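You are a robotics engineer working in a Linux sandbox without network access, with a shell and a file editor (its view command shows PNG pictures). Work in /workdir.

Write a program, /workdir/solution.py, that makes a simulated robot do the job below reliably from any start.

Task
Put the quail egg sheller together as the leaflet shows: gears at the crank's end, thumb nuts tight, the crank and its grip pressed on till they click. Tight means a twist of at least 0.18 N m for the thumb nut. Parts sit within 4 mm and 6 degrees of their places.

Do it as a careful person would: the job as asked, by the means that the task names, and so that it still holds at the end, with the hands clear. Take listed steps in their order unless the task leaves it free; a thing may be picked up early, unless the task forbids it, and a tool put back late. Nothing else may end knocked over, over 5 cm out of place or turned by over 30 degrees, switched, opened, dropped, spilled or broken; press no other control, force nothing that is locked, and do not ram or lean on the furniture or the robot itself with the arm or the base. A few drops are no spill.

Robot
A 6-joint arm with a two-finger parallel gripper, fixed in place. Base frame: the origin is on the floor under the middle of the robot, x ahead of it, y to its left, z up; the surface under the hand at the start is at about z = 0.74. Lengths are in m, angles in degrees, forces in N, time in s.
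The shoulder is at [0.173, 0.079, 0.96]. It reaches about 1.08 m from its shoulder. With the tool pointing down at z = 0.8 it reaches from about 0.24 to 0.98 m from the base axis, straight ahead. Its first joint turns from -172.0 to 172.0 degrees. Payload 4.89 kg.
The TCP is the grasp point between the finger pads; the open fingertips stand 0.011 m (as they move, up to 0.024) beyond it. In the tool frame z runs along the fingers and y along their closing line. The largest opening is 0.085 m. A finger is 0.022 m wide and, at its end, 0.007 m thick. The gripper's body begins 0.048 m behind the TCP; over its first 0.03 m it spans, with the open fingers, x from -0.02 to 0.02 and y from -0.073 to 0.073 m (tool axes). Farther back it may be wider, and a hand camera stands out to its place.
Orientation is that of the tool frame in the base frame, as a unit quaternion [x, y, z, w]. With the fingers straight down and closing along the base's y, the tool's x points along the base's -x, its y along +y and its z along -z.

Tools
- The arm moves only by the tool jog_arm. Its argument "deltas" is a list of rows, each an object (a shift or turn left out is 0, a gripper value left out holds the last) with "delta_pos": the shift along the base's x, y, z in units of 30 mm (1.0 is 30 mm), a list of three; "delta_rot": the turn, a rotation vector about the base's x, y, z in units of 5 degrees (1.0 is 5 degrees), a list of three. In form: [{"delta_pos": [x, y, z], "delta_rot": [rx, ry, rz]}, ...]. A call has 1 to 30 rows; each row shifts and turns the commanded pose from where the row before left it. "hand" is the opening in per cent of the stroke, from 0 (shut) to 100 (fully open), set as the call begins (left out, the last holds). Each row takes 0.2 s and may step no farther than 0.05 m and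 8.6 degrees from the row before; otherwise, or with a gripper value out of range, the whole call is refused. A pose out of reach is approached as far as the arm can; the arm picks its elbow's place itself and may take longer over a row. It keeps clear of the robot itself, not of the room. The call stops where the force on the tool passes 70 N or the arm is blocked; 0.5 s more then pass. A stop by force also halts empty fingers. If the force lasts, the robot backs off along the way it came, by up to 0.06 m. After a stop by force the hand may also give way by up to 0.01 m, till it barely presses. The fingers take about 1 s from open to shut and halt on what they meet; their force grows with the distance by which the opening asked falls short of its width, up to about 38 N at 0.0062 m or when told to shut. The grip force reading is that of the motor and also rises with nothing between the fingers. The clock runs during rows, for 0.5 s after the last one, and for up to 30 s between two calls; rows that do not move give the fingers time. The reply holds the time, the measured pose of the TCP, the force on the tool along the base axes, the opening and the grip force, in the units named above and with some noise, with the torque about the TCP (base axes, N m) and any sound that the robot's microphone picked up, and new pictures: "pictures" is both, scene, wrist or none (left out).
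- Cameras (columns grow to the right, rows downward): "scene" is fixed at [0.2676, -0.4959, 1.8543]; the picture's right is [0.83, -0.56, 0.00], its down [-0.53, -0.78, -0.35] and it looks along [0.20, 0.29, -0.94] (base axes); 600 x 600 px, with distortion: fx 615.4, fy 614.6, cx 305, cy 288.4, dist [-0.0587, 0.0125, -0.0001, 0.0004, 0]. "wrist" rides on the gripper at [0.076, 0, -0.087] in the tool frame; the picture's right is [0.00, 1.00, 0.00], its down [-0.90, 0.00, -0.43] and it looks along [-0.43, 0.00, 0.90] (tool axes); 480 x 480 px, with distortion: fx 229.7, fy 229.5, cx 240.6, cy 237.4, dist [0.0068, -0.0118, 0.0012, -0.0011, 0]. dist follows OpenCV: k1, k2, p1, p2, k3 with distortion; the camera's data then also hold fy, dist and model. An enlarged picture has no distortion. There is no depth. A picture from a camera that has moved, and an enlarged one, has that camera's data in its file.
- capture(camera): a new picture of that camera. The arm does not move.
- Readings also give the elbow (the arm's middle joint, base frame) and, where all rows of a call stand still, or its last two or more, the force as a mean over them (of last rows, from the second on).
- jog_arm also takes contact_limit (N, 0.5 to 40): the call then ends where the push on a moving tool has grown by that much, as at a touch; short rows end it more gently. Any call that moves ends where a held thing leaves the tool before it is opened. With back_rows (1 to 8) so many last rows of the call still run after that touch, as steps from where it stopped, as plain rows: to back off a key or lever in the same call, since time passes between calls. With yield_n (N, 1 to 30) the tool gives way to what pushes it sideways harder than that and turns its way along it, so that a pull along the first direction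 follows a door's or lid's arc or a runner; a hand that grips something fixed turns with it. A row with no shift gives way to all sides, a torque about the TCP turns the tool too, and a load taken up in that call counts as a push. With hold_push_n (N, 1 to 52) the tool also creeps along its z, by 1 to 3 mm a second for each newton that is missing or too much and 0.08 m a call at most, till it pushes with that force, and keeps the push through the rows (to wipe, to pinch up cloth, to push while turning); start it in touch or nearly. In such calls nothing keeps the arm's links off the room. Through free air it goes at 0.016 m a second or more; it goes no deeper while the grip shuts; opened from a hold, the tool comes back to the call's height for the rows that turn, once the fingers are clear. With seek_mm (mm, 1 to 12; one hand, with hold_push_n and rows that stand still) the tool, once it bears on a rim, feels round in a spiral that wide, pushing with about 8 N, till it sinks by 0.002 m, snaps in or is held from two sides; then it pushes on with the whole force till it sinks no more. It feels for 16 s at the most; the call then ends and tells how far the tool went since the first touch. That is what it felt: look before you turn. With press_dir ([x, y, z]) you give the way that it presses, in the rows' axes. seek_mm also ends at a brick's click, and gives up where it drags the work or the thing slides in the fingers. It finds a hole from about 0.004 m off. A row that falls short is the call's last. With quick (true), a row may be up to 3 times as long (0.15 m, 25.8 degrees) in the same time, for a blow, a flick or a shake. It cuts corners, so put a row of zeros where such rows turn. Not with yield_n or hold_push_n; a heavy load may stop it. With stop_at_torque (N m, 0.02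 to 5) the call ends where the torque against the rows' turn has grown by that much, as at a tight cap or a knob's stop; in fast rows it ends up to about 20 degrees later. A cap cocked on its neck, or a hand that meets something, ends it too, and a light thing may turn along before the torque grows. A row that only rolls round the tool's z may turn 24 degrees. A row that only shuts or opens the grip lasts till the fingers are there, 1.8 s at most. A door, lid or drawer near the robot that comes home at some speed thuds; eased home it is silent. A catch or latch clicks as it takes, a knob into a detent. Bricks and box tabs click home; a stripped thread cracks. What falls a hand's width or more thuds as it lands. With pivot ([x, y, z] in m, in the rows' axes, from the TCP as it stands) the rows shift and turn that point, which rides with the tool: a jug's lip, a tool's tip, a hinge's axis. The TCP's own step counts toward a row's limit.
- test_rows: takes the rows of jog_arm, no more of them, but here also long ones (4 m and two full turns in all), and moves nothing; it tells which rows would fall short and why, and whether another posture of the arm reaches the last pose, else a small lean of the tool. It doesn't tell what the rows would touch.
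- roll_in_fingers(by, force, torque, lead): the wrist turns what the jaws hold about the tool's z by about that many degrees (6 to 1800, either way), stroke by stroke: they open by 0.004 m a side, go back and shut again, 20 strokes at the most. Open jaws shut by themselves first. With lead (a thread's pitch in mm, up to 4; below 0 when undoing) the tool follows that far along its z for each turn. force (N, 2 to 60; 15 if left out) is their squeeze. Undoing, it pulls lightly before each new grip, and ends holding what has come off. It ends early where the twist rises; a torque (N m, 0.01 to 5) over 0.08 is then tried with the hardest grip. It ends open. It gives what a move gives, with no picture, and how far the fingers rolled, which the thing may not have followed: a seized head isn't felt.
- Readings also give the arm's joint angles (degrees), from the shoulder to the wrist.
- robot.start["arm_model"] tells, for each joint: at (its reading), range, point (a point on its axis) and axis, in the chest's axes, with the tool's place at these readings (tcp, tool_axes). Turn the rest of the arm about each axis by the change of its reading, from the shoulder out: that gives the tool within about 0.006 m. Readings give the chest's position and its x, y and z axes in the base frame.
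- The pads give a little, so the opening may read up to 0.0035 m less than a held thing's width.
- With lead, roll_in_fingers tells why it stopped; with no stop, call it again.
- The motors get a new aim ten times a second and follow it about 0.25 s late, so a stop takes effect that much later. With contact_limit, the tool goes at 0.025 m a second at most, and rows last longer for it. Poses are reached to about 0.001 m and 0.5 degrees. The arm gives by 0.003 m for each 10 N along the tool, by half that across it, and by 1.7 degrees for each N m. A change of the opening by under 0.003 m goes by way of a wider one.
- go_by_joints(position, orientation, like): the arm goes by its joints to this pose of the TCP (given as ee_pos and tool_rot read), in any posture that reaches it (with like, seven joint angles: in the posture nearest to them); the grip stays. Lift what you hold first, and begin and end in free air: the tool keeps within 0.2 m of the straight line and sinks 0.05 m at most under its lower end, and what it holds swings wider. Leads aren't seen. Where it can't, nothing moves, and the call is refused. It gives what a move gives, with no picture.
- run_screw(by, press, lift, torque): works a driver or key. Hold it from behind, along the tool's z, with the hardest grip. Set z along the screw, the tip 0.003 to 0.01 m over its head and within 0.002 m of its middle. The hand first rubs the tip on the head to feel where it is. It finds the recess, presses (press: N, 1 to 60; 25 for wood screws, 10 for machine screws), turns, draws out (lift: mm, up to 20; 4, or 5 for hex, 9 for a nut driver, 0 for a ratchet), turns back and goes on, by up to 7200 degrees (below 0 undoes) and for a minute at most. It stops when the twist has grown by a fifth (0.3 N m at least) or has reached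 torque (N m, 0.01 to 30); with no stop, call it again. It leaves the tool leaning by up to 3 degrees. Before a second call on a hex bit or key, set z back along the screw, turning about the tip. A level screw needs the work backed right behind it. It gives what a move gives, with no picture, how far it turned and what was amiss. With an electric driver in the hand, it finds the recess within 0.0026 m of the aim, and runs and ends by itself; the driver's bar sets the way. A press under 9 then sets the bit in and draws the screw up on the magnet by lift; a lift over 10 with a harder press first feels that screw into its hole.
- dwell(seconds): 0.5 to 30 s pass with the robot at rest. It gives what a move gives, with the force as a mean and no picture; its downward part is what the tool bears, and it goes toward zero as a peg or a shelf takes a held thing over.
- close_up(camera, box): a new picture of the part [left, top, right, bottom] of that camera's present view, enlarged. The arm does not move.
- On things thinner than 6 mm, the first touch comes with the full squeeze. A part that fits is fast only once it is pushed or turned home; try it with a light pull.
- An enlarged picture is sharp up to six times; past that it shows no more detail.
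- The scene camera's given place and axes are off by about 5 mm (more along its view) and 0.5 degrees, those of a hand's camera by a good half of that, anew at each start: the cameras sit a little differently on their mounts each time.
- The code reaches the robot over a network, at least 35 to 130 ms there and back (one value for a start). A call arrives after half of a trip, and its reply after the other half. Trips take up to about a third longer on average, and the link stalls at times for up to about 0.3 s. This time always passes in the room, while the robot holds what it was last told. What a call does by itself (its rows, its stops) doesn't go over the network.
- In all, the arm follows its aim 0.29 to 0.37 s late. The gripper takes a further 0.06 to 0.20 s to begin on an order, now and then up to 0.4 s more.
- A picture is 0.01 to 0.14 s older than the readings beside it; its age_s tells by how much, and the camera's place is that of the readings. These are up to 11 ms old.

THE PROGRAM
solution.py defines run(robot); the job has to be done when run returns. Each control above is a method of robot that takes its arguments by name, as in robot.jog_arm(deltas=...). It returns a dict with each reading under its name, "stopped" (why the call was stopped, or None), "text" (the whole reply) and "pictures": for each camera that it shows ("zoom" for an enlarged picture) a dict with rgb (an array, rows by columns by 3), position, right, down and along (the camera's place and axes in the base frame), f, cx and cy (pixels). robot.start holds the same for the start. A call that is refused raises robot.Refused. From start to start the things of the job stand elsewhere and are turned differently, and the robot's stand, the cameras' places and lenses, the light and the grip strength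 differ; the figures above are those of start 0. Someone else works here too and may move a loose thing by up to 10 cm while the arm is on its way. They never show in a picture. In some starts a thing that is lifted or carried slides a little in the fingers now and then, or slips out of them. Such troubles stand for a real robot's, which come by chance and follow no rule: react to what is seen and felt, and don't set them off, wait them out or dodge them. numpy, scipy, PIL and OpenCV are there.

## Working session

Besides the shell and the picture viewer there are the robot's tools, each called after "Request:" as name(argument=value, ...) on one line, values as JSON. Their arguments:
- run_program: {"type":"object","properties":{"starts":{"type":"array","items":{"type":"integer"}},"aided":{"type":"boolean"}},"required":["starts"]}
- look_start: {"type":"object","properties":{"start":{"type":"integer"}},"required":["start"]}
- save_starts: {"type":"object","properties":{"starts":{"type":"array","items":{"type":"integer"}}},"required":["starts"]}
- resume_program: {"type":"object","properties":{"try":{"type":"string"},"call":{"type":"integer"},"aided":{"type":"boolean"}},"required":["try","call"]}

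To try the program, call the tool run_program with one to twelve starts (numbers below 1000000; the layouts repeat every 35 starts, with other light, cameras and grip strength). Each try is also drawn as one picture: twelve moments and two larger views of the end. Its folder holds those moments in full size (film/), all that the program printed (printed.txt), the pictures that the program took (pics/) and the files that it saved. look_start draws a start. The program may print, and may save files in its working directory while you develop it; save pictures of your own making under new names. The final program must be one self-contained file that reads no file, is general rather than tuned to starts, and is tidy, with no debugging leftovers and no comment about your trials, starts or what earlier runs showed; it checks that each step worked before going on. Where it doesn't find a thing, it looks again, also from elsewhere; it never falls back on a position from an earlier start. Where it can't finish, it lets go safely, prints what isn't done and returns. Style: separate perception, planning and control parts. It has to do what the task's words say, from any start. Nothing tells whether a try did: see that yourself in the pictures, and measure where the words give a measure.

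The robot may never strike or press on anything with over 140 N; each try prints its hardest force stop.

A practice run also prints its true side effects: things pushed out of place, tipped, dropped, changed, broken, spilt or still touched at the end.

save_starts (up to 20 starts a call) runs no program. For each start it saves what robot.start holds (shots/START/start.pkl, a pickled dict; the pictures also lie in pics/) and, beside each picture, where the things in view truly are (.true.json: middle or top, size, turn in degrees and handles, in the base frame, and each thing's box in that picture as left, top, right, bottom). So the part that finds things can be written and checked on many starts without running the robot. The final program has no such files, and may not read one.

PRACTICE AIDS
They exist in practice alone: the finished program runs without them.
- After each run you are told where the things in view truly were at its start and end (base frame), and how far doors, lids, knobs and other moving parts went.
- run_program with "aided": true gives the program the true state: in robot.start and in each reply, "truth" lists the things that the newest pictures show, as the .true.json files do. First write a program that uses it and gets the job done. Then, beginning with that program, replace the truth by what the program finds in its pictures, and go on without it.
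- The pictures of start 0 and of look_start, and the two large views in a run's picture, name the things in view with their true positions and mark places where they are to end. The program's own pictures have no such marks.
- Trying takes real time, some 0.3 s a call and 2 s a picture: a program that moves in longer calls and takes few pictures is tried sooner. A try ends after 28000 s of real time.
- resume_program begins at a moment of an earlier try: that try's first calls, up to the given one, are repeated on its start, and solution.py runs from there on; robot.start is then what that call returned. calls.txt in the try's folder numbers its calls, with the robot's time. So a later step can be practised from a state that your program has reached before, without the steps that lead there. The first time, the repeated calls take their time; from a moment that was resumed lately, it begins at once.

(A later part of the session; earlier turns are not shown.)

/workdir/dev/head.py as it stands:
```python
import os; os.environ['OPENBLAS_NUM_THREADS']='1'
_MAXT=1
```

```bash
cd /workdir; ls; ls src dev tmp runs; wc -l src/*.py dev/*.py; cat build.sh; cat src/a_geometry.py src/b_shapes.py src/b_tkinds.py
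```

```text
build.sh
data
dev
pics
runs
shots
solution.py
src
start0
tmp
dev:
ba.py
base0.py
head.py
lib.py
mz.py
ortho.py
tail.py
truth.py
x0.py

runs:
003_start1
004_start1
005_start1
006_start1
007_start1
008_start0
008_start18
008_start2
008_start28
009_start35
010_start36
010_start37
010_start38
010_start49
010_start51
010_start52
010_start53
010_start56
010_start58
010_start60
010_start68
011_start4
011_start6
012_start12
012_start13
012_start22
012_start24
012_start26
012_start32
012_start4
012_start6
013_start6

src:
a_geometry.py
b_shapes.py
b_tkinds.py
c_view.py
d_search.py
e_eye.py
f_kin.py
g_grasp.py
h_arm.py
i_job.py

tmp:
a.txt
acc.py
cal.py
collect.py
dims.py
ex.py
fr.py
fr2.py
h1.txt
h2.txt
hold.py
leaf.png
lf.py
m.png
m1.png
m2.png
mont.py
parts.py
pl.py
pl1.txt
pl2.txt
seg.sh
show.py
sv.py
t.py
t2.py
   198 src/a_geometry.py
   161 src/b_shapes.py
    88 src/b_tkinds.py
   209 src/c_view.py
   290 src/d_search.py
    66 src/e_eye.py
   146 src/f_kin.py
   237 src/g_grasp.py
    69 src/h_arm.py
   394 src/i_job.py
    37 dev/ba.py
    38 dev/base0.py
     2 dev/head.py
    71 dev/lib.py
     9 dev/mz.py
    36 dev/ortho.py
    91 dev/tail.py
     7 dev/truth.py
    16 dev/x0.py
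  2165 total
#!/bin/bash
cd /workdir
if [ "$1" = final ]; then cat src/*.py > solution.py; else cat dev/head.py src/*.py dev/tail.py $1 > solution.py; fi
python -m py_compile solution.py && rm -rf __pycache__ && wc -l solution.py
"""Puts the quail egg sheller together in the order of its leaflet.

Lengths are in mm and angles in degrees.  A pose is a 4 x 4 matrix, in the robot's base frame
unless its name says otherwise.  The parts of the program, in order: geometry, the shapes of the
things, perception, planning, control, and the job itself.
"""
import functools
import itertools
from dataclasses import dataclass, field

import cv2
import numpy as np
from scipy import ndimage
from scipy.spatial import cKDTree
from scipy.spatial.transform import Rotation

# ==================================================================================================
# Geometry
# ==================================================================================================

X, Y, Z = np.eye(3)


def shift(x=0.0, y=0.0, z=0.0):
    pose = np.eye(4)
    pose[:3, 3] = x, y, z
    return pose


def turn(vector, about=(0.0, 0.0, 0.0)):
    """The turn by a rotation vector about a point."""
    pose = np.eye(4)
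    pose[:3, :3] = cv2.Rodrigues(np.radians(np.asarray(vector, float)))[0]
    pose[:3, 3] = about - pose[:3, :3] @ about
    return pose


def from_axes(x, z, origin):
    """The pose with this z axis whose x axis comes nearest to the given one."""
    z = unit(z)
    y = unit(np.cross(z, x))
    pose = np.eye(4)
    pose[:3] = np.column_stack([np.cross(y, z), y, z, origin])
    return pose


def inverse(pose):
    result = np.eye(4)
    result[:3, :3] = pose[:3, :3].T
    result[:3, 3] = -pose[:3, :3].T @ pose[:3, 3]
    return result


def apply(pose, points):
    return np.asarray(points, float) @ pose[:3, :3].T + pose[:3, 3]


def length(vectors):
    return np.linalg.norm(vectors, axis=-1)


def unit(vectors):
    vectors = np.asarray(vectors, float)
    return vectors / np.maximum(length(vectors), 1e-12)[..., None]


def rotation_vector(pose):
    return Rotation.from_matrix(pose[:3, :3]).as_rotvec(degrees=True)


def turned(pose, other):
    """The angle of the turn from one pose to another."""
    return np.degrees(np.arccos(np.clip(((pose[:3, :3] * other[:3, :3]).sum() - 1) / 2, -1.0, 1.0)))


def angle_between(a, b):
    return np.degrees(np.arccos(np.clip(unit(a) @ unit(b), -1.0, 1.0)))


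def swing(a, b, about=(0.0, 0.0, 0.0)):
    """The least turn about a point that takes direction a to direction b."""
    axis = np.cross(a, b)
    if length(axis) < 1e-9:
        axis = max(np.cross(a, X), np.cross(a, Y), key=length)
    return turn(unit(axis) * angle_between(a, b), about)


def heading(vector):
    return np.degrees(np.arctan2(vector[1], vector[0]))


def towards(angle):
    return np.array([np.cos(np.radians(angle)), np.sin(np.radians(angle)), 0.0])


def wrapped(angle):
    return (angle + 180.0) % 360.0 - 180.0


def blend(start, end, share):
    """The pose that lies the given share of the way from one pose to another."""
    pose = turn(rotation_vector(end @ inverse(start)) * share) @ start
    pose[:3, 3] = start[:3, 3] + (end[:3, 3] - start[:3, 3]) * share
    return pose


def thinned(items, count):
    """At most so many of the items, evenly picked."""
    return items[np.linspace(0, len(items) - 1, min(int(count), len(items))).round().astype(int)]


def cross2(a, b):
    return a[..., 0] * b[..., 1] - a[..., 1] * b[..., 0]


def skin(rings):
    """Triangles over a stack of closed anticlockwise rings, facing out where the stack rises."""
    rings = np.asarray(rings, float)
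    a, d = rings[:-1], rings[1:]
    b, c = np.roll(a, -1, axis=1), np.roll(d, -1, axis=1)
    return np.concatenate([np.stack([a, b, c], 2), np.stack([a, c, d], 2)]).reshape(-1, 3, 3)


def lathe(profile, at=(0.0, 0.0), sides=32):
    """A body of revolution about z from its (radius, height) profile."""
    angles = np.linspace(0, 2 * np.pi, sides, endpoint=False)
    circle = np.column_stack([np.cos(angles), np.sin(angles), 0 * angles])
    circle *= 1 + (np.pi / sides) ** 2 / 4
    return skin([circle * radius + (*at, height) for radius, height in profile])


def prism(outline, low, high):
    """An anticlockwise outline in x and y, drawn out along z."""
    outline = np.asarray(outline, float)
    left, ears = list(range(len(outline))), []
    while len(left) > 2:
        a, b, c = outline[left[:3]]
        rest = outline[left[3:]]
        covered = np.all([cross2(q - p, rest - p) >= 0 for p, q in ((a, b), (b, c), (c, a))], 0)
        if cross2(b - a, c - b) >= 0 and not covered.any():
            ears.append(left[:3])
            del left[1]
        else:
            left = left[1:] + left[:1]
    bottom, top = (np.column_stack([outline, np.full(len(outline), z)]) for z in (low, high))
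    return np.concatenate([skin([bottom, top]), top[ears], bottom[ears][:, ::-1]])


def rectangle(x0, x1, y0, y1, radius=0.0):
    """An anticlockwise outline, with rounded corners if a radius is given."""
    centres = [(x1 - radius, y1 - radius), (x0 + radius, y1 - radius),
               (x0 + radius, y0 + radius), (x1 - radius, y0 + radius)]
    steps = np.linspace(0, 90, 6) if radius else [0]
    return np.array([centre + radius * towards(90 * k + step)[:2]
                     for k, centre in enumerate(centres) for step in steps])


def block(x0, x1, y0, y1, z0, z1, radius=0.0):
    return prism(rectangle(x0, x1, y0, y1, radius), z0, z1)


def along_x(triangles):
    """Lays a body made along z along x, with its x and y becoming y and z."""
    return triangles[..., [2, 0, 1]]


class Shape:
    """A triangle mesh, with the edges that can show in a picture and points all over its skin."""

    def __init__(self, *bodies, crease=32.0):
        triangles = np.concatenate(bodies)
        normals = np.cross(triangles[:, 1] - triangles[:, 0], triangles[:, 2] - triangles[:, 0])
        real = length(normals) > 1e-6
        self.triangles, areas, normals = triangles[real], length(normals[real]) / 2, unit(normals[real])
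        self.corners, index = np.unique(self.triangles.reshape(-1, 3).round(4), axis=0,
                                        return_inverse=True)
        faces = {}
        for face, (a, b, c) in enumerate(index.reshape(-1, 3)):
            for edge in ((a, b), (b, c), (c, a)):
                faces.setdefault((min(edge), max(edge)), []).append(face)
        sides = normals[[(beside[0], beside[-1]) for beside in faces.values()]]
        bend = np.degrees(np.arccos(np.clip((sides[:, 0] * sides[:, 1]).sum(1), -1, 1)))
        bend[[len(beside) == 1 for beside in faces.values()]] = 180.0
        self.edges = self.corners[list(faces)][bend > 1]
        self.edge_sides = sides[bend > 1]
        self.sharp = bend[bend > 1] > crease
        self.open = bend[bend > 1] == 180.0
        self.centre = (self.corners.min(0) + self.corners.max(0)) / 2
        self.radius = length(self.corners - self.centre).max()
        self.points = self._spread(areas)

    def _spread(self, areas, spacing=3.0):
        random = np.random.default_rng(0)
        count = int(4 * areas.sum() / spacing ** 2)
        chosen = self.triangles[random.choice(len(areas), count, p=areas / areas.sum())]
        points = (random.dirichlet(np.ones(3), count)[..., None] * chosen).sum(1)
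        points = np.concatenate([self.corners, points])
        return random.permutation(points[np.unique(points // spacing, axis=0, return_index=True)[1]])


# ==================================================================================================
# The shapes of the things.  Each has z up as it sits in the sheller, and x towards the gears.
# ==================================================================================================

WALL_INSIDE, WALL_OUTSIDE, WALL_TOP, FLOOR = 84.2, 96.1, 95.0, 13.7
ROLLER_Y, ROLLER_Z, SPIRAL_Y, SPIRAL_Z, PANE_Y = 12.0, 48.0, 26.0, 74.1, 43.2
STUD, BUSH, RING, MOUTH = (90.5, 40.0), (106.0, -31.8), (-133.3, 0.0), (22.0, -6.0)
STUD_TOP, COVER_TOP, CRANK_ARM = 115.0, 100.0, 36.0
ROUGH_TABLE = 740.0
BOARD, SOCKET = 10.0, (98.0, 0.0)


def frame_shape():
    def slot(y, axle, top):
        side = [(5.3, top), (3.4, top - 4), (3.4, axle - 3)]
        return [(y + dy, z) for dy, z in side] + [(y - dy, z) for dy, z in side[::-1]]

    def wall(middle):
        return [(-50, FLOOR), (50, FLOOR), (50, WALL_TOP), *slot(SPIRAL_Y, SPIRAL_Z, WALL_TOP),
                *middle, (-50, WALL_TOP)]

    def roller_slots(top):
        return slot(ROLLER_Y, ROLLER_Z, top) + slot(-ROLLER_Y, ROLLER_Z, top)

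    outlet = [(18.8, WALL_TOP), (18.8, 59), *roller_slots(59), (-31.1, 59), (-31.1, WALL_TOP)]
    bodies = [block(-166.7, 122.9, -61.7, 61.7, 5, FLOOR),
              along_x(prism(wall(roller_slots(WALL_TOP)), WALL_INSIDE, WALL_OUTSIDE)),
              along_x(prism(wall(outlet), -WALL_OUTSIDE, -WALL_INSIDE)),
              lathe([(28.9, FLOOR), (28.9, 20.3), (24.4, 20.3), (24.4, FLOOR)], RING),
              lathe([(8.8, FLOOR), (8.8, 30.1), (6.5, 30.1), (4.4, 27)], BUSH, 20)]
    for side in (1, -1):
        bodies.append(lathe([(3, WALL_TOP), (3, STUD_TOP - 1), (2, STUD_TOP), (0, STUD_TOP)],
                            side * np.array(STUD), 14))
        bodies.append(block(-70.2, 70.2, *sorted([side * 30.1, side * 33.9]), FLOOR, 18))
        for rib in (1, -1):
            a, b = sorted([side * PANE_Y + rib * 1.95, side * PANE_Y + rib * 6.8])
            outline = [(a, FLOOR), (b, FLOOR), (b, 91.4), (b - 1.5, 94.9), (a + 1.5, 94.9), (a, 91.4)]
            bodies += [along_x(prism(outline, 78.2, WALL_INSIDE)),
                       along_x(prism(outline, -WALL_INSIDE, -78.2))]
    return Shape(*bodies)


def roller_shape(radius, gear):
    body = [(3, 81.6), (radius - 1.8, 81.6), (radius, 79.8)]
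    profile = [(0, -100), (3, -100), *[(r, -x) for r, x in body], *body[::-1],
               (3, 98.3), (gear, 98.3), (gear, 105.3), (3, 105.3), (3, 108), (0, 108)]
    return Shape(along_x(lathe(profile, sides=24)))


def pan_shape():
    rings = [np.column_stack([rectangle(-82 + inset, 82 - inset, -29 + inset, 29 - inset, 6.5 - inset),
                              np.full(24, z)]) for inset, z in ((0, 1), (0, 15), (1.1, 17.6), (1.8, 2))]
    return Shape(skin(rings), block(-80.2, 80.2, -27.2, 27.2, 0, 2, 4.7))


def cover_shape():
    holes = [(20, MOUTH), (3.6, STUD), (3.6, -np.array(STUD)), (7.55, BUSH)]
    return Shape(block(-102, 122, -52, 52, 0, 5, 6.5), block(-51.5, -12.5, -7.7, 7.7, 5, 24.3, 2.5),
                 *[lathe([(radius, 5), (radius, 4.99)], at) for radius, at in holes])


def crank_shape():
    hub = [(0, 1.8), (4.2, 1.8), (5.85, 0), (10.8, 0), (10.8, 16), (5.85, 16), (4.2, 14.2), (0, 14.2)]
    return Shape(lathe(hub), block(8.5, 43.8, -5.6, 5.6, 0.3, 8.5, 2),
                 lathe([(3, 8.5), (3, 24), (2, 25), (0, 25)], (CRANK_ARM, 0), 16))


def rack_shape():
    bodies = [block(-115, 124, -168, 142, 0, BOARD), block(-115, 124, 136, 142, BOARD, 31)]
    for x in (-93, 87):
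        notches = [(y + dy, z) for y in (-29, -83, -133) for dy, z in ((4, 37), (4, 28), (-4, 28), (-4, 37))]
        bodies.append(along_x(prism([(-155, BOARD), (-11, BOARD), (-11, 37), *notches, (-155, 37)], x, x + 6)))
    for x, y, side in itertools.product((-56, 64), (87, 119), (-8, 2)):
        bodies.append(block(x - 8, x + 8, y + side, y + side + 6, BOARD, 24))
    return Shape(*bodies)


def board_shape():
    return Shape(block(-127, 127, -153, 150, 0, BOARD), block(-127, 127, 144, 150, BOARD, 31),
                 lathe([(12, BOARD), (12, 30), (4.5, 30)], SOCKET, 20))


def leaflet_shape():
    panels = [block(x, x + 100, y, y + 87, 1, 1.01)
              for x, y in itertools.product(range(-200, 200, 100), range(13, 270, 87))]
    return Shape(*[apply(turn(X * 60), body) for body in (block(-212, 212, 0, 305, 0, 1), *panels)])


SHAPES = {
    "leaflet": leaflet_shape(),
    "rack": rack_shape(),
    "board": board_shape(),
    "frame": frame_shape(),
    "catcher": Shape(lathe([(0, 0), (22, 0), (23.4, 2), (23.4, 8.2), (27.5, 38.2), (24.1, 38.2),
                            (20.6, 4), (0, 4)], sides=40)),
    "pan": pan_shape(),
    "roller": roller_shape(11, 11.6),
    "spiral": roller_shape(9, 17.2),
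    "pane": Shape(block(-82.9, 82.9, -1.4, 1.4, 0.2, 80)),
    "cover": cover_shape(),
    "nut": Shape(lathe([(0, 1), (3, 1), (4.1, 0), (7.75, 0), (7.75, 5.1), (13.7, 5.1), (13.7, 17),
                        (4.1, 17), (3, 16), (0, 16)])),
    "shaft": Shape(lathe([(0, 0), (3, 0), (4, 1), (4, 20), (7.05, 24.4), (7.05, 41.4), (4, 46.4),
                          (4, 72), (7.05, 75.9), (7.05, 108), (4, 108), (4, 119), (3, 120), (0, 120)],
                         sides=24)),
    "hopper": Shape(lathe([(16.2, 0), (18, 0), (19.4, 2), (19.4, 7.3), (27, 7.3), (27, 41.8),
                           (23.4, 41.8), (23.4, 20), (16.2, 7.3), (16.2, 0)], sides=40)),
    "crank": crank_shape(),
    "stopper": Shape(lathe([(0, 0), (20, 0), (22.5, 3), (22.5, 7.5), (26.85, 7.5), (26.85, 10),
                            (7.85, 10), (7.85, 24.5), (5.6, 26.3), (0, 26.3)], sides=40)),
    "grip": Shape(lathe([(0, 1.5), (3.1, 1.5), (4.5, 0), (8.95, 0), (8.95, 24), (5.6, 27), (0, 27)])),
}

# Each colour as its ranges of log(red / green), log(blue / green) and brightness.
COLOURS = {
    "red": ((0.5, 9), (-0.36, 0.3), (0.15, 9)),
    "pink": ((0.24, 9), (-0.2, 0.3), (0.15, 9)),
    "orange": ((0.28, 0.75), (-9, -0.42), (0.15, 9)),
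    "wood": ((0.07, 0.38), (-0.6, -0.13), (0.2, 9)),
    "blue": ((-9, -0.22), (0.1, 9), (0.1, 9)),
    "teal": ((-0.36, -0.05), (-0.15, 0.12), (0.15, 9)),
    "dark": ((-0.17, 0.17), (-0.2, 0.22), (-9, 0.42)),
    "pale": ((-0.1, 0.17), (-0.24, 0.16), (0.3, 9)),
    "grey": ((-0.17, 0.2), (-0.25, 0.24), (-9, 9)),
    "ground": ((-0.14, 0.36), (-0.56, 0.2), (-9, 9)),
}

FULL_GAP = 85.0
CAMERA_IN_TOOL = from_axes(Y, [-0.4304, 0, 0.9026], [76.3, 0, -87.0])


def fingertip(gap):
    """How far the fingertips stand beyond the tool point at an opening."""
    return np.sqrt(57.15 ** 2 - (gap / 2 - 5.5) ** 2) - 32.8


def hand_pieces(gap):
    """The hand's +y half as convex pieces: an outline in the tool's y and z, and a span in its x."""
    y, z = gap / 2, fingertip(gap)
    knuckle_y, knuckle_z = 64 + 0.08 * gap, -66 - 0.28 * gap
    return [
        (rectangle(y, y + 7, z - 38, z), -11, 11),
        (rectangle(y + 7, y + 13.5, z - 38, z - 5), -8, 8),
        ([(y + 1.5, z - 57), (y + 32, z - 57), (y + 32, z - 46), (y + 14, z - 37), (y + 1.5, z - 37)],
         -15, 15),
        ([(6, -77), (20, -80), (y + 14, z - 48), (y + 2, z - 43)], -19.5, 19.5),
        ([(knuckle_y - 16, knuckle_z - 8), (knuckle_y + 2, knuckle_z - 4), (y + 33, z - 48),
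          (y + 18, z - 52)], -14, 14),
        ([(0, -100), (44, -100), (44, -78), (21, -48), (0, -48)], -16, 16),
        (rectangle(0, 39, -200, -83), -39, 39),
        (rectangle(0, 18, -125, -80), -53, 0),
        (rectangle(0, 14, -125, -79), 0, 99),
    ]


def hand_triangles(gap):
    """The fingers and the palm, which stand in the hand camera's view."""
    half = np.concatenate([along_x(prism(*piece)) for piece in hand_pieces(gap)[:6]])
    return np.concatenate([half, half * (-1, -1, 1)])


@dataclass(eq=False)
class Kind:
    """A sort of thing: how it looks, how it can lie and which turns leave it the same."""
    name: str
    paint: dict                 # the least share of it that shows in each colour
    ups: tuple = (Z,)           # its own directions that can point up at rest, the usual one first
    axis: np.ndarray = None     # it is round about this axis
    flips: tuple = ()           # half a turn about each of these leaves it the same
    count: int = 1
    heights: tuple = (0, BOARD)     # of its lowest point over the table, as a rule
    yaws: tuple = (0, 360)      # the range of its heading
    bears: bool = False         # other things lie on it
    holder: str = None          # the thing that can hold it upright
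    holds: tuple = ()           # and its poses there
    shape: Shape = None

    def __post_init__(self):
        self.shape = self.shape or SHAPES[self.name]

    @property
    def long(self):
        return self.shape.radius > 50

    @property
    def level(self):
        """Whether it always stands flat on the table."""
        return len(self.heights) == 1

    def likes(self, step=360):
        """The turns that leave it the same, in such steps where it is round."""
        if self.axis is not None:
            return [turn(self.axis * angle) for angle in range(0, 360, step)]
        return [np.eye(4)] + [turn(flip * 180, self.shape.centre) for flip in self.flips]

    def nearest_like(self, pose, other):
        """Of the poses that look the same as this one, the one least turned from the other."""
        if self.axis is None:
            return min((pose @ like for like in self.likes()), key=lambda like: turned(like, other))
        like = swing(other[:3, :3] @ self.axis, pose[:3, :3] @ self.axis) @ other
        like[:3, 3] = pose[:3, 3]
        return like

    def apart(self, pose, other):
        """How far, and by what angle, two poses of it are apart."""
        centre = self.shape.centre
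        return length(apply(pose, centre) - apply(other, centre)), turned(self.nearest_like(pose, other), other)


KINDS = {kind.name: kind for kind in [
    Kind("frame", {"pale": 0.5}, heights=(0,)),
    Kind("leaflet", {"pale": 0.4}, heights=(0,), yaws=(-130, -50)),
    Kind("rack", {"wood": 0.4}, heights=(0,), bears=True),
    Kind("board", {"wood": 0.4}, heights=(0,), bears=True),
    Kind("cover", {"red": 0.8}, (Z, unit([-0.15, 0, -1]))),
    Kind("pane", {"teal": 0.3}, (Y,), flips=(X, Y, Z), count=2,
         holder="rack", holds=(shift(4, 87, BOARD), shift(4, 119, BOARD))),
    Kind("roller", {"orange": 0.7}, axis=X, heights=(0, BOARD, 20), count=2),
    Kind("spiral", {"pale": 0.5, "pink": 0.07}, axis=X, heights=(-2.5, 5, 15)),
    Kind("pan", {"grey": 0.6}, (Z, -Z), flips=(Z,)),
    Kind("catcher", {"blue": 0.8}, (Z, unit([1, 0, 0.11]), -Z), axis=Z),
    Kind("stopper", {"red": 0.8}, (Z, unit([-0.61, 0, -0.79]), -Z), axis=Z),
    Kind("hopper", {"pale": 0.5}, (Z, X, -Z), axis=Z),
    Kind("shaft", {"grey": 0.2}, (X,), axis=Z, holder="board", holds=(shift(*SOCKET, BOARD),)),
    Kind("crank", {"dark": 0.7}, (Z, unit([0.12, 1, 0]), unit([0.12, -1, 0]), unit([0.2, 0, -1]))),
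    Kind("nut", {"dark": 0.6}, (Z, X, -Z), axis=Z, count=2),
    Kind("grip", {"red": 0.8}, (Z, X, -Z), axis=Z),
]}


@dataclass(eq=False)
class Thing:
    kind: Kind
    pose: np.ndarray
    quality: float = 0.0        # how well the pictures bore it out when it was last seen

    @property
    def centre(self):
        return apply(self.pose, self.kind.shape.centre)

    @property
    def points(self):
        return apply(self.pose, self.kind.shape.points)

    @property
    def triangles(self):
        return apply(self.pose, self.kind.shape.triangles)
```

```bash
cd /workdir; cat src/c_view.py src/d_search.py
```

```text
# ==================================================================================================
# Perception: pictures, and fitting shapes to their edges
# ==================================================================================================

class Mount:
    """How the hand camera truly sits against the pose that it reports."""

    def __init__(self):
        self.offset = np.eye(4)


class Camera:
    """A camera without distortion, and the screens (meshes) known to stand before it."""

    def __init__(self, reported, f, middle, size, mount, screens):
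        self.reported, self.mount, self.screens = reported, mount, list(screens)
        self.f, self.middle, self.size = f, np.array(middle), np.array(size)

    @property
    def pose(self):
        return self.reported @ self.mount.offset

    def project(self, points):
        local = apply(inverse(self.pose), points)
        return local[..., :2] / np.maximum(local[..., 2:], 1.0) * self.f + self.middle

    def pixel_size(self, point):
        return max(apply(inverse(self.pose), point)[2], 20.0) / self.f

    def contains(self, pixels, margin=3):
        return np.all((pixels > margin) & (pixels < self.size - 1 - margin), axis=-1)

    def behind(self, points, triangles, slack=0.6):
        """Which of the points lie behind any of the triangles."""
        eye = self.pose[:3, 3]
        hidden = np.zeros(len(points), bool)
        if not len(points):
            return hidden
        pixels, outlines = self.project(points), self.project(triangles)
        near = np.all((outlines.max(1) > pixels.min(0)) & (outlines.min(1) < pixels.max(0)), axis=1)
        if not near.any():
            return hidden
        spokes = np.moveaxis(triangles[near] - eye, 1, 0)
        walls = np.cross(spokes[[1, 2, 0]], spokes[[2, 0, 1]])
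        volume = (spokes[0] * walls[0]).sum(1)
        facing = volume < -1e-3
        rays = points - eye
        rays = (rays * (1 - slack / length(rays))[:, None]).astype(np.float32)
        u, v, w = (walls[:, facing] / volume[facing, None]).astype(np.float32) @ rays.T
        return ((np.minimum(np.minimum(u, v), w) >= 0) & (u + v + w > 1)).any(0)

    def shows(self, points, screens=()):
        """Which of the points are in the picture with nothing known before them."""
        shown = self.contains(self.project(points))
        for triangles in [*self.screens, *screens]:
            shown[shown] = ~self.behind(points[shown], triangles)
        return shown


class View(Camera):
    """One picture with its camera."""

    def __init__(self, picture, mount, screens):
        self.rgb = np.asarray(picture["rgb"], np.uint8)
        super().__init__(from_axes(picture["right"], picture["along"], 1000 * np.array(picture["position"])),
                         picture["f"], (picture["cx"], picture["cy"]), self.rgb.shape[1::-1], mount, screens)
        self.tones = np.sqrt(cv2.GaussianBlur(self.rgb.astype(np.float32), (0, 0), 0.8) + 12.0) * 22.0

    def unscreened(self):
        """A mask of the pixels that no screen covers."""
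        mask = np.ones(self.rgb.shape[:2], np.uint8)
        for triangles in self.screens:
            for outline in np.clip(self.project(triangles), -9000, 9000).astype(np.int32):
                cv2.fillConvexPoly(mask, outline, 0)
        return cv2.erode(mask, np.ones((9, 9), np.uint8), borderValue=0).astype(np.float32)


def sample(image, pixels):
    """An image's values at an array of places (rows by columns by 2)."""
    pixels = np.asarray(pixels, np.float32)
    return cv2.remap(image, pixels[..., 0], pixels[..., 1], cv2.INTER_LINEAR,
                     borderMode=cv2.BORDER_REPLICATE)


def likeness(rgb, colours):
    """How well, from 0 to 1, each pixel has each of these COLOURS."""
    red, green, blue = np.moveaxis(rgb, -1, 0).astype(np.float32, order="C") + 6
    measures = np.log(red / green), np.log(blue / green), np.maximum(np.maximum(red, green), blue) / 261
    inside = {colour: np.min([np.minimum(measure - low, high - measure)
                              for measure, (low, high) in zip(measures, COLOURS[colour])], axis=0)
              for colour in colours}
    return {colour: np.clip(0.5 + depth / 0.08, 0, 1) for colour, depth in inside.items()}


def outline(camera, shape, pose, screens, count):
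    """About so many points on the edges that a shape shows to a camera, and their directions."""
    eye = apply(inverse(pose), camera.pose[:3, 3])
    facing = np.einsum("esk,ek->es", shape.edge_sides, eye - shape.edges[:, 0]) > 0
    edges = shape.edges[(facing[:, 0] != facing[:, 1]) | shape.sharp & facing.any(1) | shape.open]
    ends = np.cumsum(length(edges[:, 1] - edges[:, 0]))
    places = (np.arange(8 * count) + 0.5) / (8 * count) * ends[-1]
    which = np.searchsorted(ends, places)
    tangents = unit(edges[which, 1] - edges[which, 0])
    points = edges[which, 1] - tangents * (ends[which] - places)[:, None]
    kept = np.flatnonzero(camera.contains(camera.project(apply(pose, points))))
    kept = thinned(kept, 1.5 * count)
    kept = kept[camera.shows(apply(pose, points[kept]), [apply(pose, shape.triangles), *screens])]
    return points[kept], tangents[kept]


class Trace:
    """Points on a shape's edges in a view, each with the picture's strongest edges beside it."""

    def __init__(self, view, pose, points, tangents, spread):
        self.view, self.points, self.tangents = view, points, tangents
        self.pixels = view.project(apply(pose, points))
        tangents = unit(view.project(apply(pose, points + 0.1 * tangents)) - self.pixels)
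        self.normals = tangents[:, ::-1] * (1, -1)
        self.spread = np.clip(spread / view.pixel_size(apply(pose, points.mean(0))), 0.9, 25)
        reach = int(3 * self.spread) + 3
        steps = np.arange(-reach, reach + 1)
        line = self.pixels[:, None] + self.normals[:, None] * steps[:, None]
        before, on, after = (sample(view.tones, line + tangents[:, None] * side) for side in (-2, 0, 2))
        mean = (before + on + after) / 3
        across = length(mean[:, 2:] - mean[:, :-2]) / 2
        along = length(after - before)[:, 2:-2] / 4
        left, peak, right = across[:, :-2], across[:, 1:-1], across[:, 2:]
        is_peak = (peak > left) & (peak >= right) & (peak > 1.5 * along)
        offsets = steps[2:-2] + 0.5 * (right - left) / np.maximum(2 * peak - left - right, 1e-3)
        strengths = np.where(is_peak, peak ** 2 / (peak ** 2 + 5.0 ** 2), 0.0)
        best = np.argsort(-strengths, axis=1)[:, :5]
        self.offsets = np.take_along_axis(np.where(is_peak, offsets, 0.0), best, 1)
        self.strengths = np.take_along_axis(strengths, best, 1)

    def match(self, pose):
        """For each point, how many pixels off the picture's edge lies, and how sure that match is."""
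        moved = ((self.view.project(apply(pose, self.points)) - self.pixels) * self.normals).sum(1)
        gaps = self.offsets - moved[:, None]
        weights = self.strengths * np.exp(-0.5 * (gaps / self.spread) ** 2)
        return (weights ** 2 * gaps).sum(1) / ((weights ** 2).sum(1) + 1e-9), weights.max(1)

    def slopes(self, pose, centre):
        """How far each point's picture moves across its edge with the pose, and with the mount."""
        camera = self.view.pose
        world = apply(pose, self.points)
        local = apply(inverse(camera), world)
        outward = (self.normals * local[:, :2]).sum(1) / local[:, 2]
        by_local = np.column_stack([self.normals, -outward]) * (self.view.f / local[:, 2:])
        by_world = by_local @ camera[:3, :3].T
        return np.column_stack([by_world, np.radians(np.cross(world - centre, by_world)),
                                -by_local, -np.radians(np.cross(local, by_local))])


def traces_of(views, shape, pose, screens, spread, count):
    outlines = [(view, *outline(view, shape, pose, screens, count)) for view in views]
    return [Trace(view, pose, points, tangents, spread) for view, points, tangents in outlines
            if len(points) > 8]


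@dataclass
class Doubt:
    """How far a pose may be off: shifts along and turns about the axes of a frame at the thing."""
    shifts: tuple = (20, 20, 20)
    turns: tuple = (20, 20, 20)
    frame: np.ndarray = None


LEVEL = Doubt((20, 20, 0.1), (0.02, 0.02, 20))


def refine(views, shape, pose, screens=(), doubt=Doubt(), spreads=(2, 1, 0.5, 0.3), count=300, mount=None):
    """Moves a shape, and the camera's mount if given, till its edges lie on those in the pictures."""
    frame = shift(*apply(pose, shape.centre)) if doubt.frame is None else doubt.frame
    axes = np.kron(np.eye(4), frame[:3, :3])
    leeway = np.r_[doubt.shifts, doubt.turns, np.repeat([4, 0.5] if mount else [1e-4, 1e-4], 3)]
    stiffness = axes @ np.diag(leeway ** -2.0) @ axes.T
    centre, travelled = frame[:3, 3], np.zeros(12)
    for spread in spreads:
        traces = traces_of(views, shape, pose, screens, spread, count)
        for _ in range(12):
            normal, pull = stiffness.copy(), -stiffness @ travelled
            for trace in traces:
                gaps, weights = trace.match(pose)
                slopes = trace.slopes(pose, centre)
                weighted = slopes.T * weights * (100 / count / trace.spread ** 2)
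                normal += weighted @ slopes
                pull += weighted @ gaps
            step = 1.3 * np.linalg.solve(normal, pull)
            pose = shift(*step[:3]) @ turn(step[3:6], centre) @ pose
            centre, travelled = centre + step[:3], travelled + step
            if mount:
                mount.offset = mount.offset @ shift(*step[6:9]) @ turn(step[9:])
            if np.abs(step).max() < 0.03 * spread:
                break
    return pose


def support(views, shape, pose, screens=(), spread=0.5, count=300):
    """The share of a shape's visible edges, lengthwise and crosswise, that the pictures bear out."""
    traces = traces_of(views, shape, pose, screens, spread, count)
    if not traces:
        return 0.0
    weights = np.concatenate([trace.match(pose)[1] for trace in traces])
    tangents = np.concatenate([trace.tangents for trace in traces])
    lengthwise = np.abs(tangents[:, np.ptp(shape.corners, axis=0).argmax()]) > 0.7
    overall = weights.sum() / max(len(weights), count / 8)
    return np.sqrt(np.prod([(weights[way].sum() + 5 * overall) / (way.sum() + 5) for way in (lengthwise, ~lengthwise)]))


# ==================================================================================================
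# Perception: searching the table for a kind of thing
# ==================================================================================================

EDGE_WAYS, CHART_TOP = 12, 122.0
OVERHEAD = Camera(from_axes(X, -Z, 3000 * Z), 1.0, (50, 50), (100, 100), Mount(), ())


class Stance:
    """A way for a thing to lie on level 0, with marks on its edges, on its skin and round it."""

    def __init__(self, shape, pose):
        self.pose = shift(*-apply(pose, shape.centre)[:2], -apply(pose, shape.corners)[:, 2].min()) @ pose
        points, tangents = outline(OVERHEAD, shape, self.pose, (), 300)
        marks = np.column_stack([apply(self.pose, points), tangents @ pose[:3, :3].T])
        marks = thinned(marks[(np.abs(marks[:, 5]) < 0.9) & (marks[:, 2] < CHART_TOP)], 30 + shape.radius / 2)
        self.edges, self.ways = marks[:, :3], heading(marks[:, 3:].T)
        points = apply(self.pose, shape.points)
        low = points[points[:, 2] < CHART_TOP]
        self.skin = low[:30]
        beyond = low + unit(low * (1, 1, 0)) * 12
        clear = cKDTree(points[:, :2]).query(beyond[:, :2])[0] > 8
        self.round = beyond[clear][:16]


@functools.lru_cache(maxsize=None)
def stances(kind, ups, tilts):
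    """The stances of a kind for so many of its up directions, each tilted by these angles."""
    found = {}
    for up, tilt, way in itertools.product(kind.ups[:ups], tilts, range(90, 450, 180 if kind.long else 90)):
        pose = turn(towards(way) * tilt) @ swing(up, Z)
        key = tuple(pose[2, :3].round(2)) if kind.axis is None else round(angle_between(pose[2, :3], kind.axis) / 3)
        found.setdefault(key, pose)
    return [Stance(kind.shape, pose) for pose in found.values()]


class Chart:
    """The colours and edges of some views, laid over a grid on the table at any height above it."""

    def __init__(self, views, low, high, table, cell, reach):
        self.table, self.cell, self.rise = table, cell, 5.0 if cell > 2 else 2.5
        self.rim = int((reach + 12) / cell) + 2
        self.corner = np.asarray(low, float) - self.rim * cell
        self.inner = ((np.asarray(high) - low) / cell).astype(int) + 1
        self.size = tuple(self.inner + 2 * self.rim)
        self.flats = [self._flatten(view) for view in views]
        self.layers = {}

    def _flatten(self, view):
        """A view's channels as they would lie on the table, the grid's corner there, and the eye."""
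        eye, fine = view.pose[:3, 3], self.cell / 2
        box = np.array([self.corner, self.corner + np.array(self.size) * self.cell])
        box = np.clip(np.r_[box, box + (box - eye[:2]) * 0.4], eye[:2] - 650, eye[:2] + 650)
        corner, size = box.min(0), (np.ptp(box, axis=0) / fine).astype(int) + 2
        lens = np.array([[view.f, 0, view.middle[0]], [0, view.f, view.middle[1]], [0, 0, 1]])
        grid = np.array([[fine, 0, corner[0]], [0, fine, corner[1]], [0, 0, self.table], [0, 0, 1]])
        blur = max(0.4 * fine * view.f / (eye[2] - self.table), 0.5)
        rgb, seen = (cv2.warpPerspective(image, lens @ inverse(view.pose)[:3] @ grid, tuple(size),
                                         flags=cv2.INTER_LINEAR | cv2.WARP_INVERSE_MAP)
                     for image in (cv2.GaussianBlur(view.rgb, (0, 0), blur), view.unscreened()))
        seen = cv2.erode(seen, np.ones((7, 7), np.uint8))

        def pooled(image):
            return cv2.GaussianBlur(image * seen, (0, 0), 1.2)[::2, ::2]

        tones = np.sqrt(rgb + np.float32(12)) * 22
        dx, dy = (cv2.Scharr(tones, -1, *order, scale=1 / 32) for order in ((1, 0), (0, 1)))
        xx, yy, xy = (pooled((a * b) @ np.ones(3, np.float32)) for a, b in ((dx, dx), (dy, dy), (dx, dy)))
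        channels = {"seen": pooled(seen), "cos": (xx - yy) / (xx + yy + 60), "sin": 2 * xy / (xx + yy + 60)}
        channels.update({colour: pooled(image) for colour, image in likeness(rgb, COLOURS).items()})
        return {name: (100 * image).astype(np.int16) for name, image in channels.items()}, corner, eye

    def layer(self, channel, level):
        """A channel in per cent: a colour's name, or the number of the way that an edge runs."""
        if (channel, level) not in self.layers:
            if len(self.layers) * np.prod(self.size) > 2.5e7:
                self.layers.clear()
            self.layers[channel, level] = self._draw(channel, level)
        return self.layers[channel, level]

    def _draw(self, channel, level):
        if not isinstance(channel, str):
            across = 2 * np.pi * channel / EDGE_WAYS + np.pi
            return cv2.addWeighted(self.layer("cos", level), np.cos(across),
                                   self.layer("sin", level), np.sin(across), 0)
        total = 0
        for channels, corner, eye in self.flats:
            grow = 1 / max(1 - level * self.rise / (eye[2] - self.table), 0.05)
            start = (eye[:2] + (self.corner - eye[:2]) * grow - corner) / self.cell
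            total += cv2.warpAffine(channels[channel], np.column_stack([grow * np.eye(2), start]), self.size,
                                    flags=cv2.INTER_LINEAR | cv2.WARP_INVERSE_MAP)
        return total if channel == "seen" else cv2.divide(total, self.layer("seen", level) + 30, scale=100)

    def _mean(self, channels, points):
        """For each place of the grid, the mean of these channels at these points round it."""
        total = np.zeros(self.inner[::-1], np.int16)
        cells = np.round(points / (self.cell, self.cell, self.rise)).astype(int) + (self.rim, self.rim, 0)
        columns, rows = self.inner.tolist()
        for channel, (x, y, level) in zip(channels, cells.tolist()):
            total += self.layer(channel, level)[y:y + rows, x:x + columns]
        return total * np.float32(0.01 / len(points))

    def guesses(self, kind, ups, tilts, heights, known=()):
        """Poses at which the chart looks like a thing of this kind, the likeliest first."""
        free = np.ones(self.inner[::-1], np.float32)
        for thing in known:
            cells = np.round((thing.points[:, :2] - self.corner) / self.cell).astype(np.int32) - self.rim
            cv2.fillConvexPoly(free, cv2.convexHull(cells), 0.4)
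        found = []
        for height, stance in itertools.product(heights, stances(kind, ups, tilts)):
            spins = kind.axis is None or abs(stance.pose[2, :3] @ kind.axis) < 0.999
            for yaw in np.arange(*kind.yaws, np.clip(130 * self.cell / kind.shape.radius, 2, 20)) if spins else [0]:
                place = shift(z=height) @ turn(Z * yaw)
                score = self._score(kind, stance, place, yaw) * free
                for _ in range(2 if spins else 6):
                    _, best, _, cell = cv2.minMaxLoc(score)
                    spot = self.corner + np.add(cell, self.rim) * self.cell
                    found.append((best, shift(*spot, self.table) @ place @ stance.pose))
                    cv2.circle(score, cell, int(15 / self.cell), 0, -1)
        return [pose for _, pose in sorted(found, key=lambda guess: -guess[0])]

    def _score(self, kind, stance, place, yaw):
        channels = np.round((stance.ways + yaw) / 180 * EDGE_WAYS).astype(int) % EDGE_WAYS
        score = self._mean(channels.tolist(), apply(place, stance.edges)) + 0.1
        for colour, share in kind.paint.items():
            painted = self._mean(itertools.repeat(colour), apply(place, stance.skin))
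            score *= np.clip(painted / share, 0.2, 1)
            if colour in ("wood", "dark"):
                score *= 1 - 0.8 * self._mean(itertools.repeat(colour), apply(place, stance.round))
        return score * (0.1 + self._mean(itertools.repeat("ground"), apply(place, stance.round)) ** 2)


def quality(views, kind, pose, screens=()):
    """How well, from 0 to 1, the edges and colours in the views bear out a thing at a pose."""
    points = apply(pose, kind.shape.points[:150])
    colours = [sample(view.rgb, view.project(points)[None])[0, view.shows(points, screens)] for view in views]
    colours = np.concatenate(colours)
    if len(colours) < 15:
        return 0.0
    painted = min([1.0] + [shares.mean() / kind.paint[colour]
                           for colour, shares in likeness(colours, kind.paint).items()])
    return support(views, kind.shape, pose, screens) * (0.3 + 0.7 * painted)


def screens_near(thing, things):
    return [other.triangles for other in things if other is not thing
            and length(other.centre - thing.centre) < other.kind.shape.radius + thing.kind.shape.radius + 40]


class Occupied:
    """The room that the known things take up."""

    def __init__(self, things):
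        self.tree = cKDTree(np.concatenate([np.zeros((1, 3))] + [thing.points for thing in things]))

    def clashes(self, kind, pose):
        points = apply(pose, kind.shape.points[:200])
        upper = points[points[:, 2] >= np.median(points[:, 2])]
        return np.isfinite(self.tree.query(upper, distance_upper_bound=3.0)[0]).mean() > 0.45


def ground(points, things, table):
    """The height of the table or board under each point."""
    heights = np.full(len(points), table)
    for thing in things:
        if thing.kind.bears:
            flat, corners = apply(inverse(thing.pose), points)[:, :2], thing.kind.shape.corners[:, :2]
            heights[np.all((flat > corners.min(0) + 4) & (flat < corners.max(0) - 4), axis=1)] = table + BOARD
    return heights


def credit(views, thing, known, table):
    """A thing's quality, less where it would sink into the ground or lie in an unusual way."""
    kind, points = thing.kind, thing.points
    sunk = max((ground(points, known, table) - points[:, 2]).max() - 2, 0)
    unusual = len(kind.ups) > 1 and angle_between(thing.pose[2, :3], kind.ups[0]) > 60
    likelihood = (0.8 if kind.long else 0.95) if unusual else 1.0
    return quality(views, kind, thing.pose, screens_near(thing, known)) * max(1 - sunk / 20, 0) * likelihood


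def unlike(kind, poses, distance, angle, count):
    """The first so many poses of which no two are both nearer and less turned than this."""
    kept = []
    for pose in poses:
        if len(kept) == count:
            break
        if not any(np.less(kind.apart(pose, other), (distance, angle)).all() for other in kept):
            kept.append(pose)
    return kept


def shortlist(kind, guesses, places, sides, variants):
    """For each of the likeliest places, the best guesses that differ much, and some that differ little."""
    chosen, near = [], min(kind.shape.radius, 25)
    centres = np.array([apply(pose, kind.shape.centre)[:2] for pose in guesses])
    left = np.ones(len(guesses), bool)
    for _ in range(places):
        here = left & (length(centres - centres[left.argmax()]) < near)
        left &= ~here
        poses = [guesses[index] for index in np.flatnonzero(here)[:400]]
        chosen += unlike(kind, poses, np.inf, 65, sides) + unlike(kind, poses, 5, 10, variants + 1)[1:]
    return chosen


def confirm(views, kind, guesses, known, table):
    """Fits the guesses to the views, and gives those that clash with nothing as things, the best first."""
    occupied = Occupied([thing for thing in known if kind.level or not thing.kind.bears])
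    doubt = LEVEL if kind.level else Doubt((8, 8, 4), (8, 8, 8))
    things = []
    for pose in guesses:
        thing = Thing(kind, pose)
        screens = screens_near(thing, known)
        showing = [view for view in views if view.contains(view.project(thing.points[:20])).mean() > 0.3]
        thing.pose = refine(showing, kind.shape, pose, screens, doubt, (3, 1.5, 0.5), 200)
        if showing and not occupied.clashes(kind, thing.pose):
            thing.quality = credit(showing, thing, known, table)
            things.append(thing)
    return sorted(things, key=lambda thing: -thing.quality)


def spot(chart, views, kind, known, wanted, thorough=False):
    """The likeliest things of a kind on a chart of the whole table, each at a place of its own."""
    guesses = [thing.pose @ hold for thing in known if thing.kind.name == kind.holder for hold in kind.holds]
    if thorough or not guesses:
        ups = len(kind.ups) if thorough or kind.shape.radius < 20 else 1
        taken = [thing for thing in known if kind.level or not thing.kind.bears]
        charted = chart.guesses(kind, ups, (0,) if kind.long else (0, 18), kind.heights, taken)
        guesses += shortlist(kind, charted, wanted + 2, 2 if kind.long else 3, 0)
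    things = []
    for thing in confirm(views, kind, guesses, known, chart.table):
        if kind.bears or all(length(thing.centre - other.centre) > 18 for other in things):
            things.append(thing)
    if kind.bears:
        held = next(other for other in KINDS.values() if other.holder == kind.name)
        things.sort(key=lambda holder: -holder.quality - 0.5 * max(
            [thing.quality for thing in spot(chart, views, held, [holder], 1)], default=0))
    return things


def examine(views, thing, known, table, reach=20):
    """The thing as close views show it, however it lies within so far of where it is thought to be."""
    kind, centre = thing.kind, thing.centre[:2]
    chart = Chart(views, centre - reach, centre + reach, table, 2.5 if kind.long else 1.5, kind.shape.radius)
    foot = thing.points[:, 2].min() - table
    heights = (0, 5, 10) if not kind.long else kind.heights
    if foot > max(heights) + 6:
        heights = (*heights, foot - 5, foot)
    tilts = (0,) if kind.level else (0, 5) if kind.long else (0, 12, 24) if kind.axis is not None else (0, 14)
    guesses = shortlist(kind, chart.guesses(kind, len(kind.ups), tilts, heights), 1, 4, 3) + [thing.pose]
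    guesses += [other.pose @ hold for other in known if other.kind.name == kind.holder for hold in kind.holds
                if kind.apart(other.pose @ hold, thing.pose)[0] < 16]
    found = confirm(views, kind, guesses, known, table)
    if not found:
        return Thing(kind, thing.pose)
    end_for_end = turn((Z if kind.long else found[0].pose[:3, 0]) * 180, found[0].centre) @ found[0].pose
    rivals = [rival for rival in found + confirm(views, kind, [end_for_end], known, table)
              if rival.quality >= 0.8 * found[0].quality]
    for rival in rivals:
        rival.pose = refine(views, kind.shape, rival.pose, screens_near(rival, known),
                            LEVEL if kind.level else Doubt(), (1, 0.5, 0.3))
        rival.quality = credit(views, rival, known, table)
    return settled(views, max(rivals, key=lambda rival: rival.quality), known, table)


def settled(views, thing, known, table):
    """The thing standing flat on the ground, if the views allow that; else the thing as it is."""
    up = max((Z, -Z, Y, -Y), key=lambda way: way @ thing.pose[2, :3])
    if thing.kind.axis is X or angle_between(thing.pose[2, :3], up) > 7:
        return thing
    flat = Thing(thing.kind, swing(thing.pose[:3, :3] @ up, Z, thing.centre) @ thing.pose)
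    fall = flat.points[:, 2].min() - ground(flat.points, known, table).max()
    if abs(fall) > 4:
        return thing
    flat.pose = refine(views, flat.kind.shape, shift(z=-fall) @ flat.pose, screens_near(flat, known), LEVEL)
    flat.quality = credit(views, flat, known, table)
    return flat if flat.quality > (0.85 if flat.kind.long else 0.97) * thing.quality else thing


def in_fingers(view, kind, pose, pinch):
    """A held thing as a view shows it: as it was grasped, unless it has plainly slid about the pinch."""
    still = Thing(kind, refine([view], kind.shape, pose, (), Doubt((1, 1, 0.2), (1, 0.2, 0.5), pinch), (1, 0.5, 0.3), 500))
    doubt, slid = Doubt((4, 1, 4), (2, 5, 0.7 if kind.long else 4), pinch), []
    for x, z, pitch in itertools.product((-6, 0, 6), (-6, 0, 6), (-7, 0, 7)):
        guess = pinch @ shift(x, 0, z) @ turn(Y * pitch) @ inverse(pinch) @ pose
        slid.append(Thing(kind, refine([view], kind.shape, guess, (), doubt, (2, 1, 0.5, 0.3))))
    for thing in (still, *slid):
        thing.quality = quality([view], kind, thing.pose)
    return max(still, *slid, key=lambda thing: thing.quality + (0.06 if kind.long else 0.03) * (thing is still))
```

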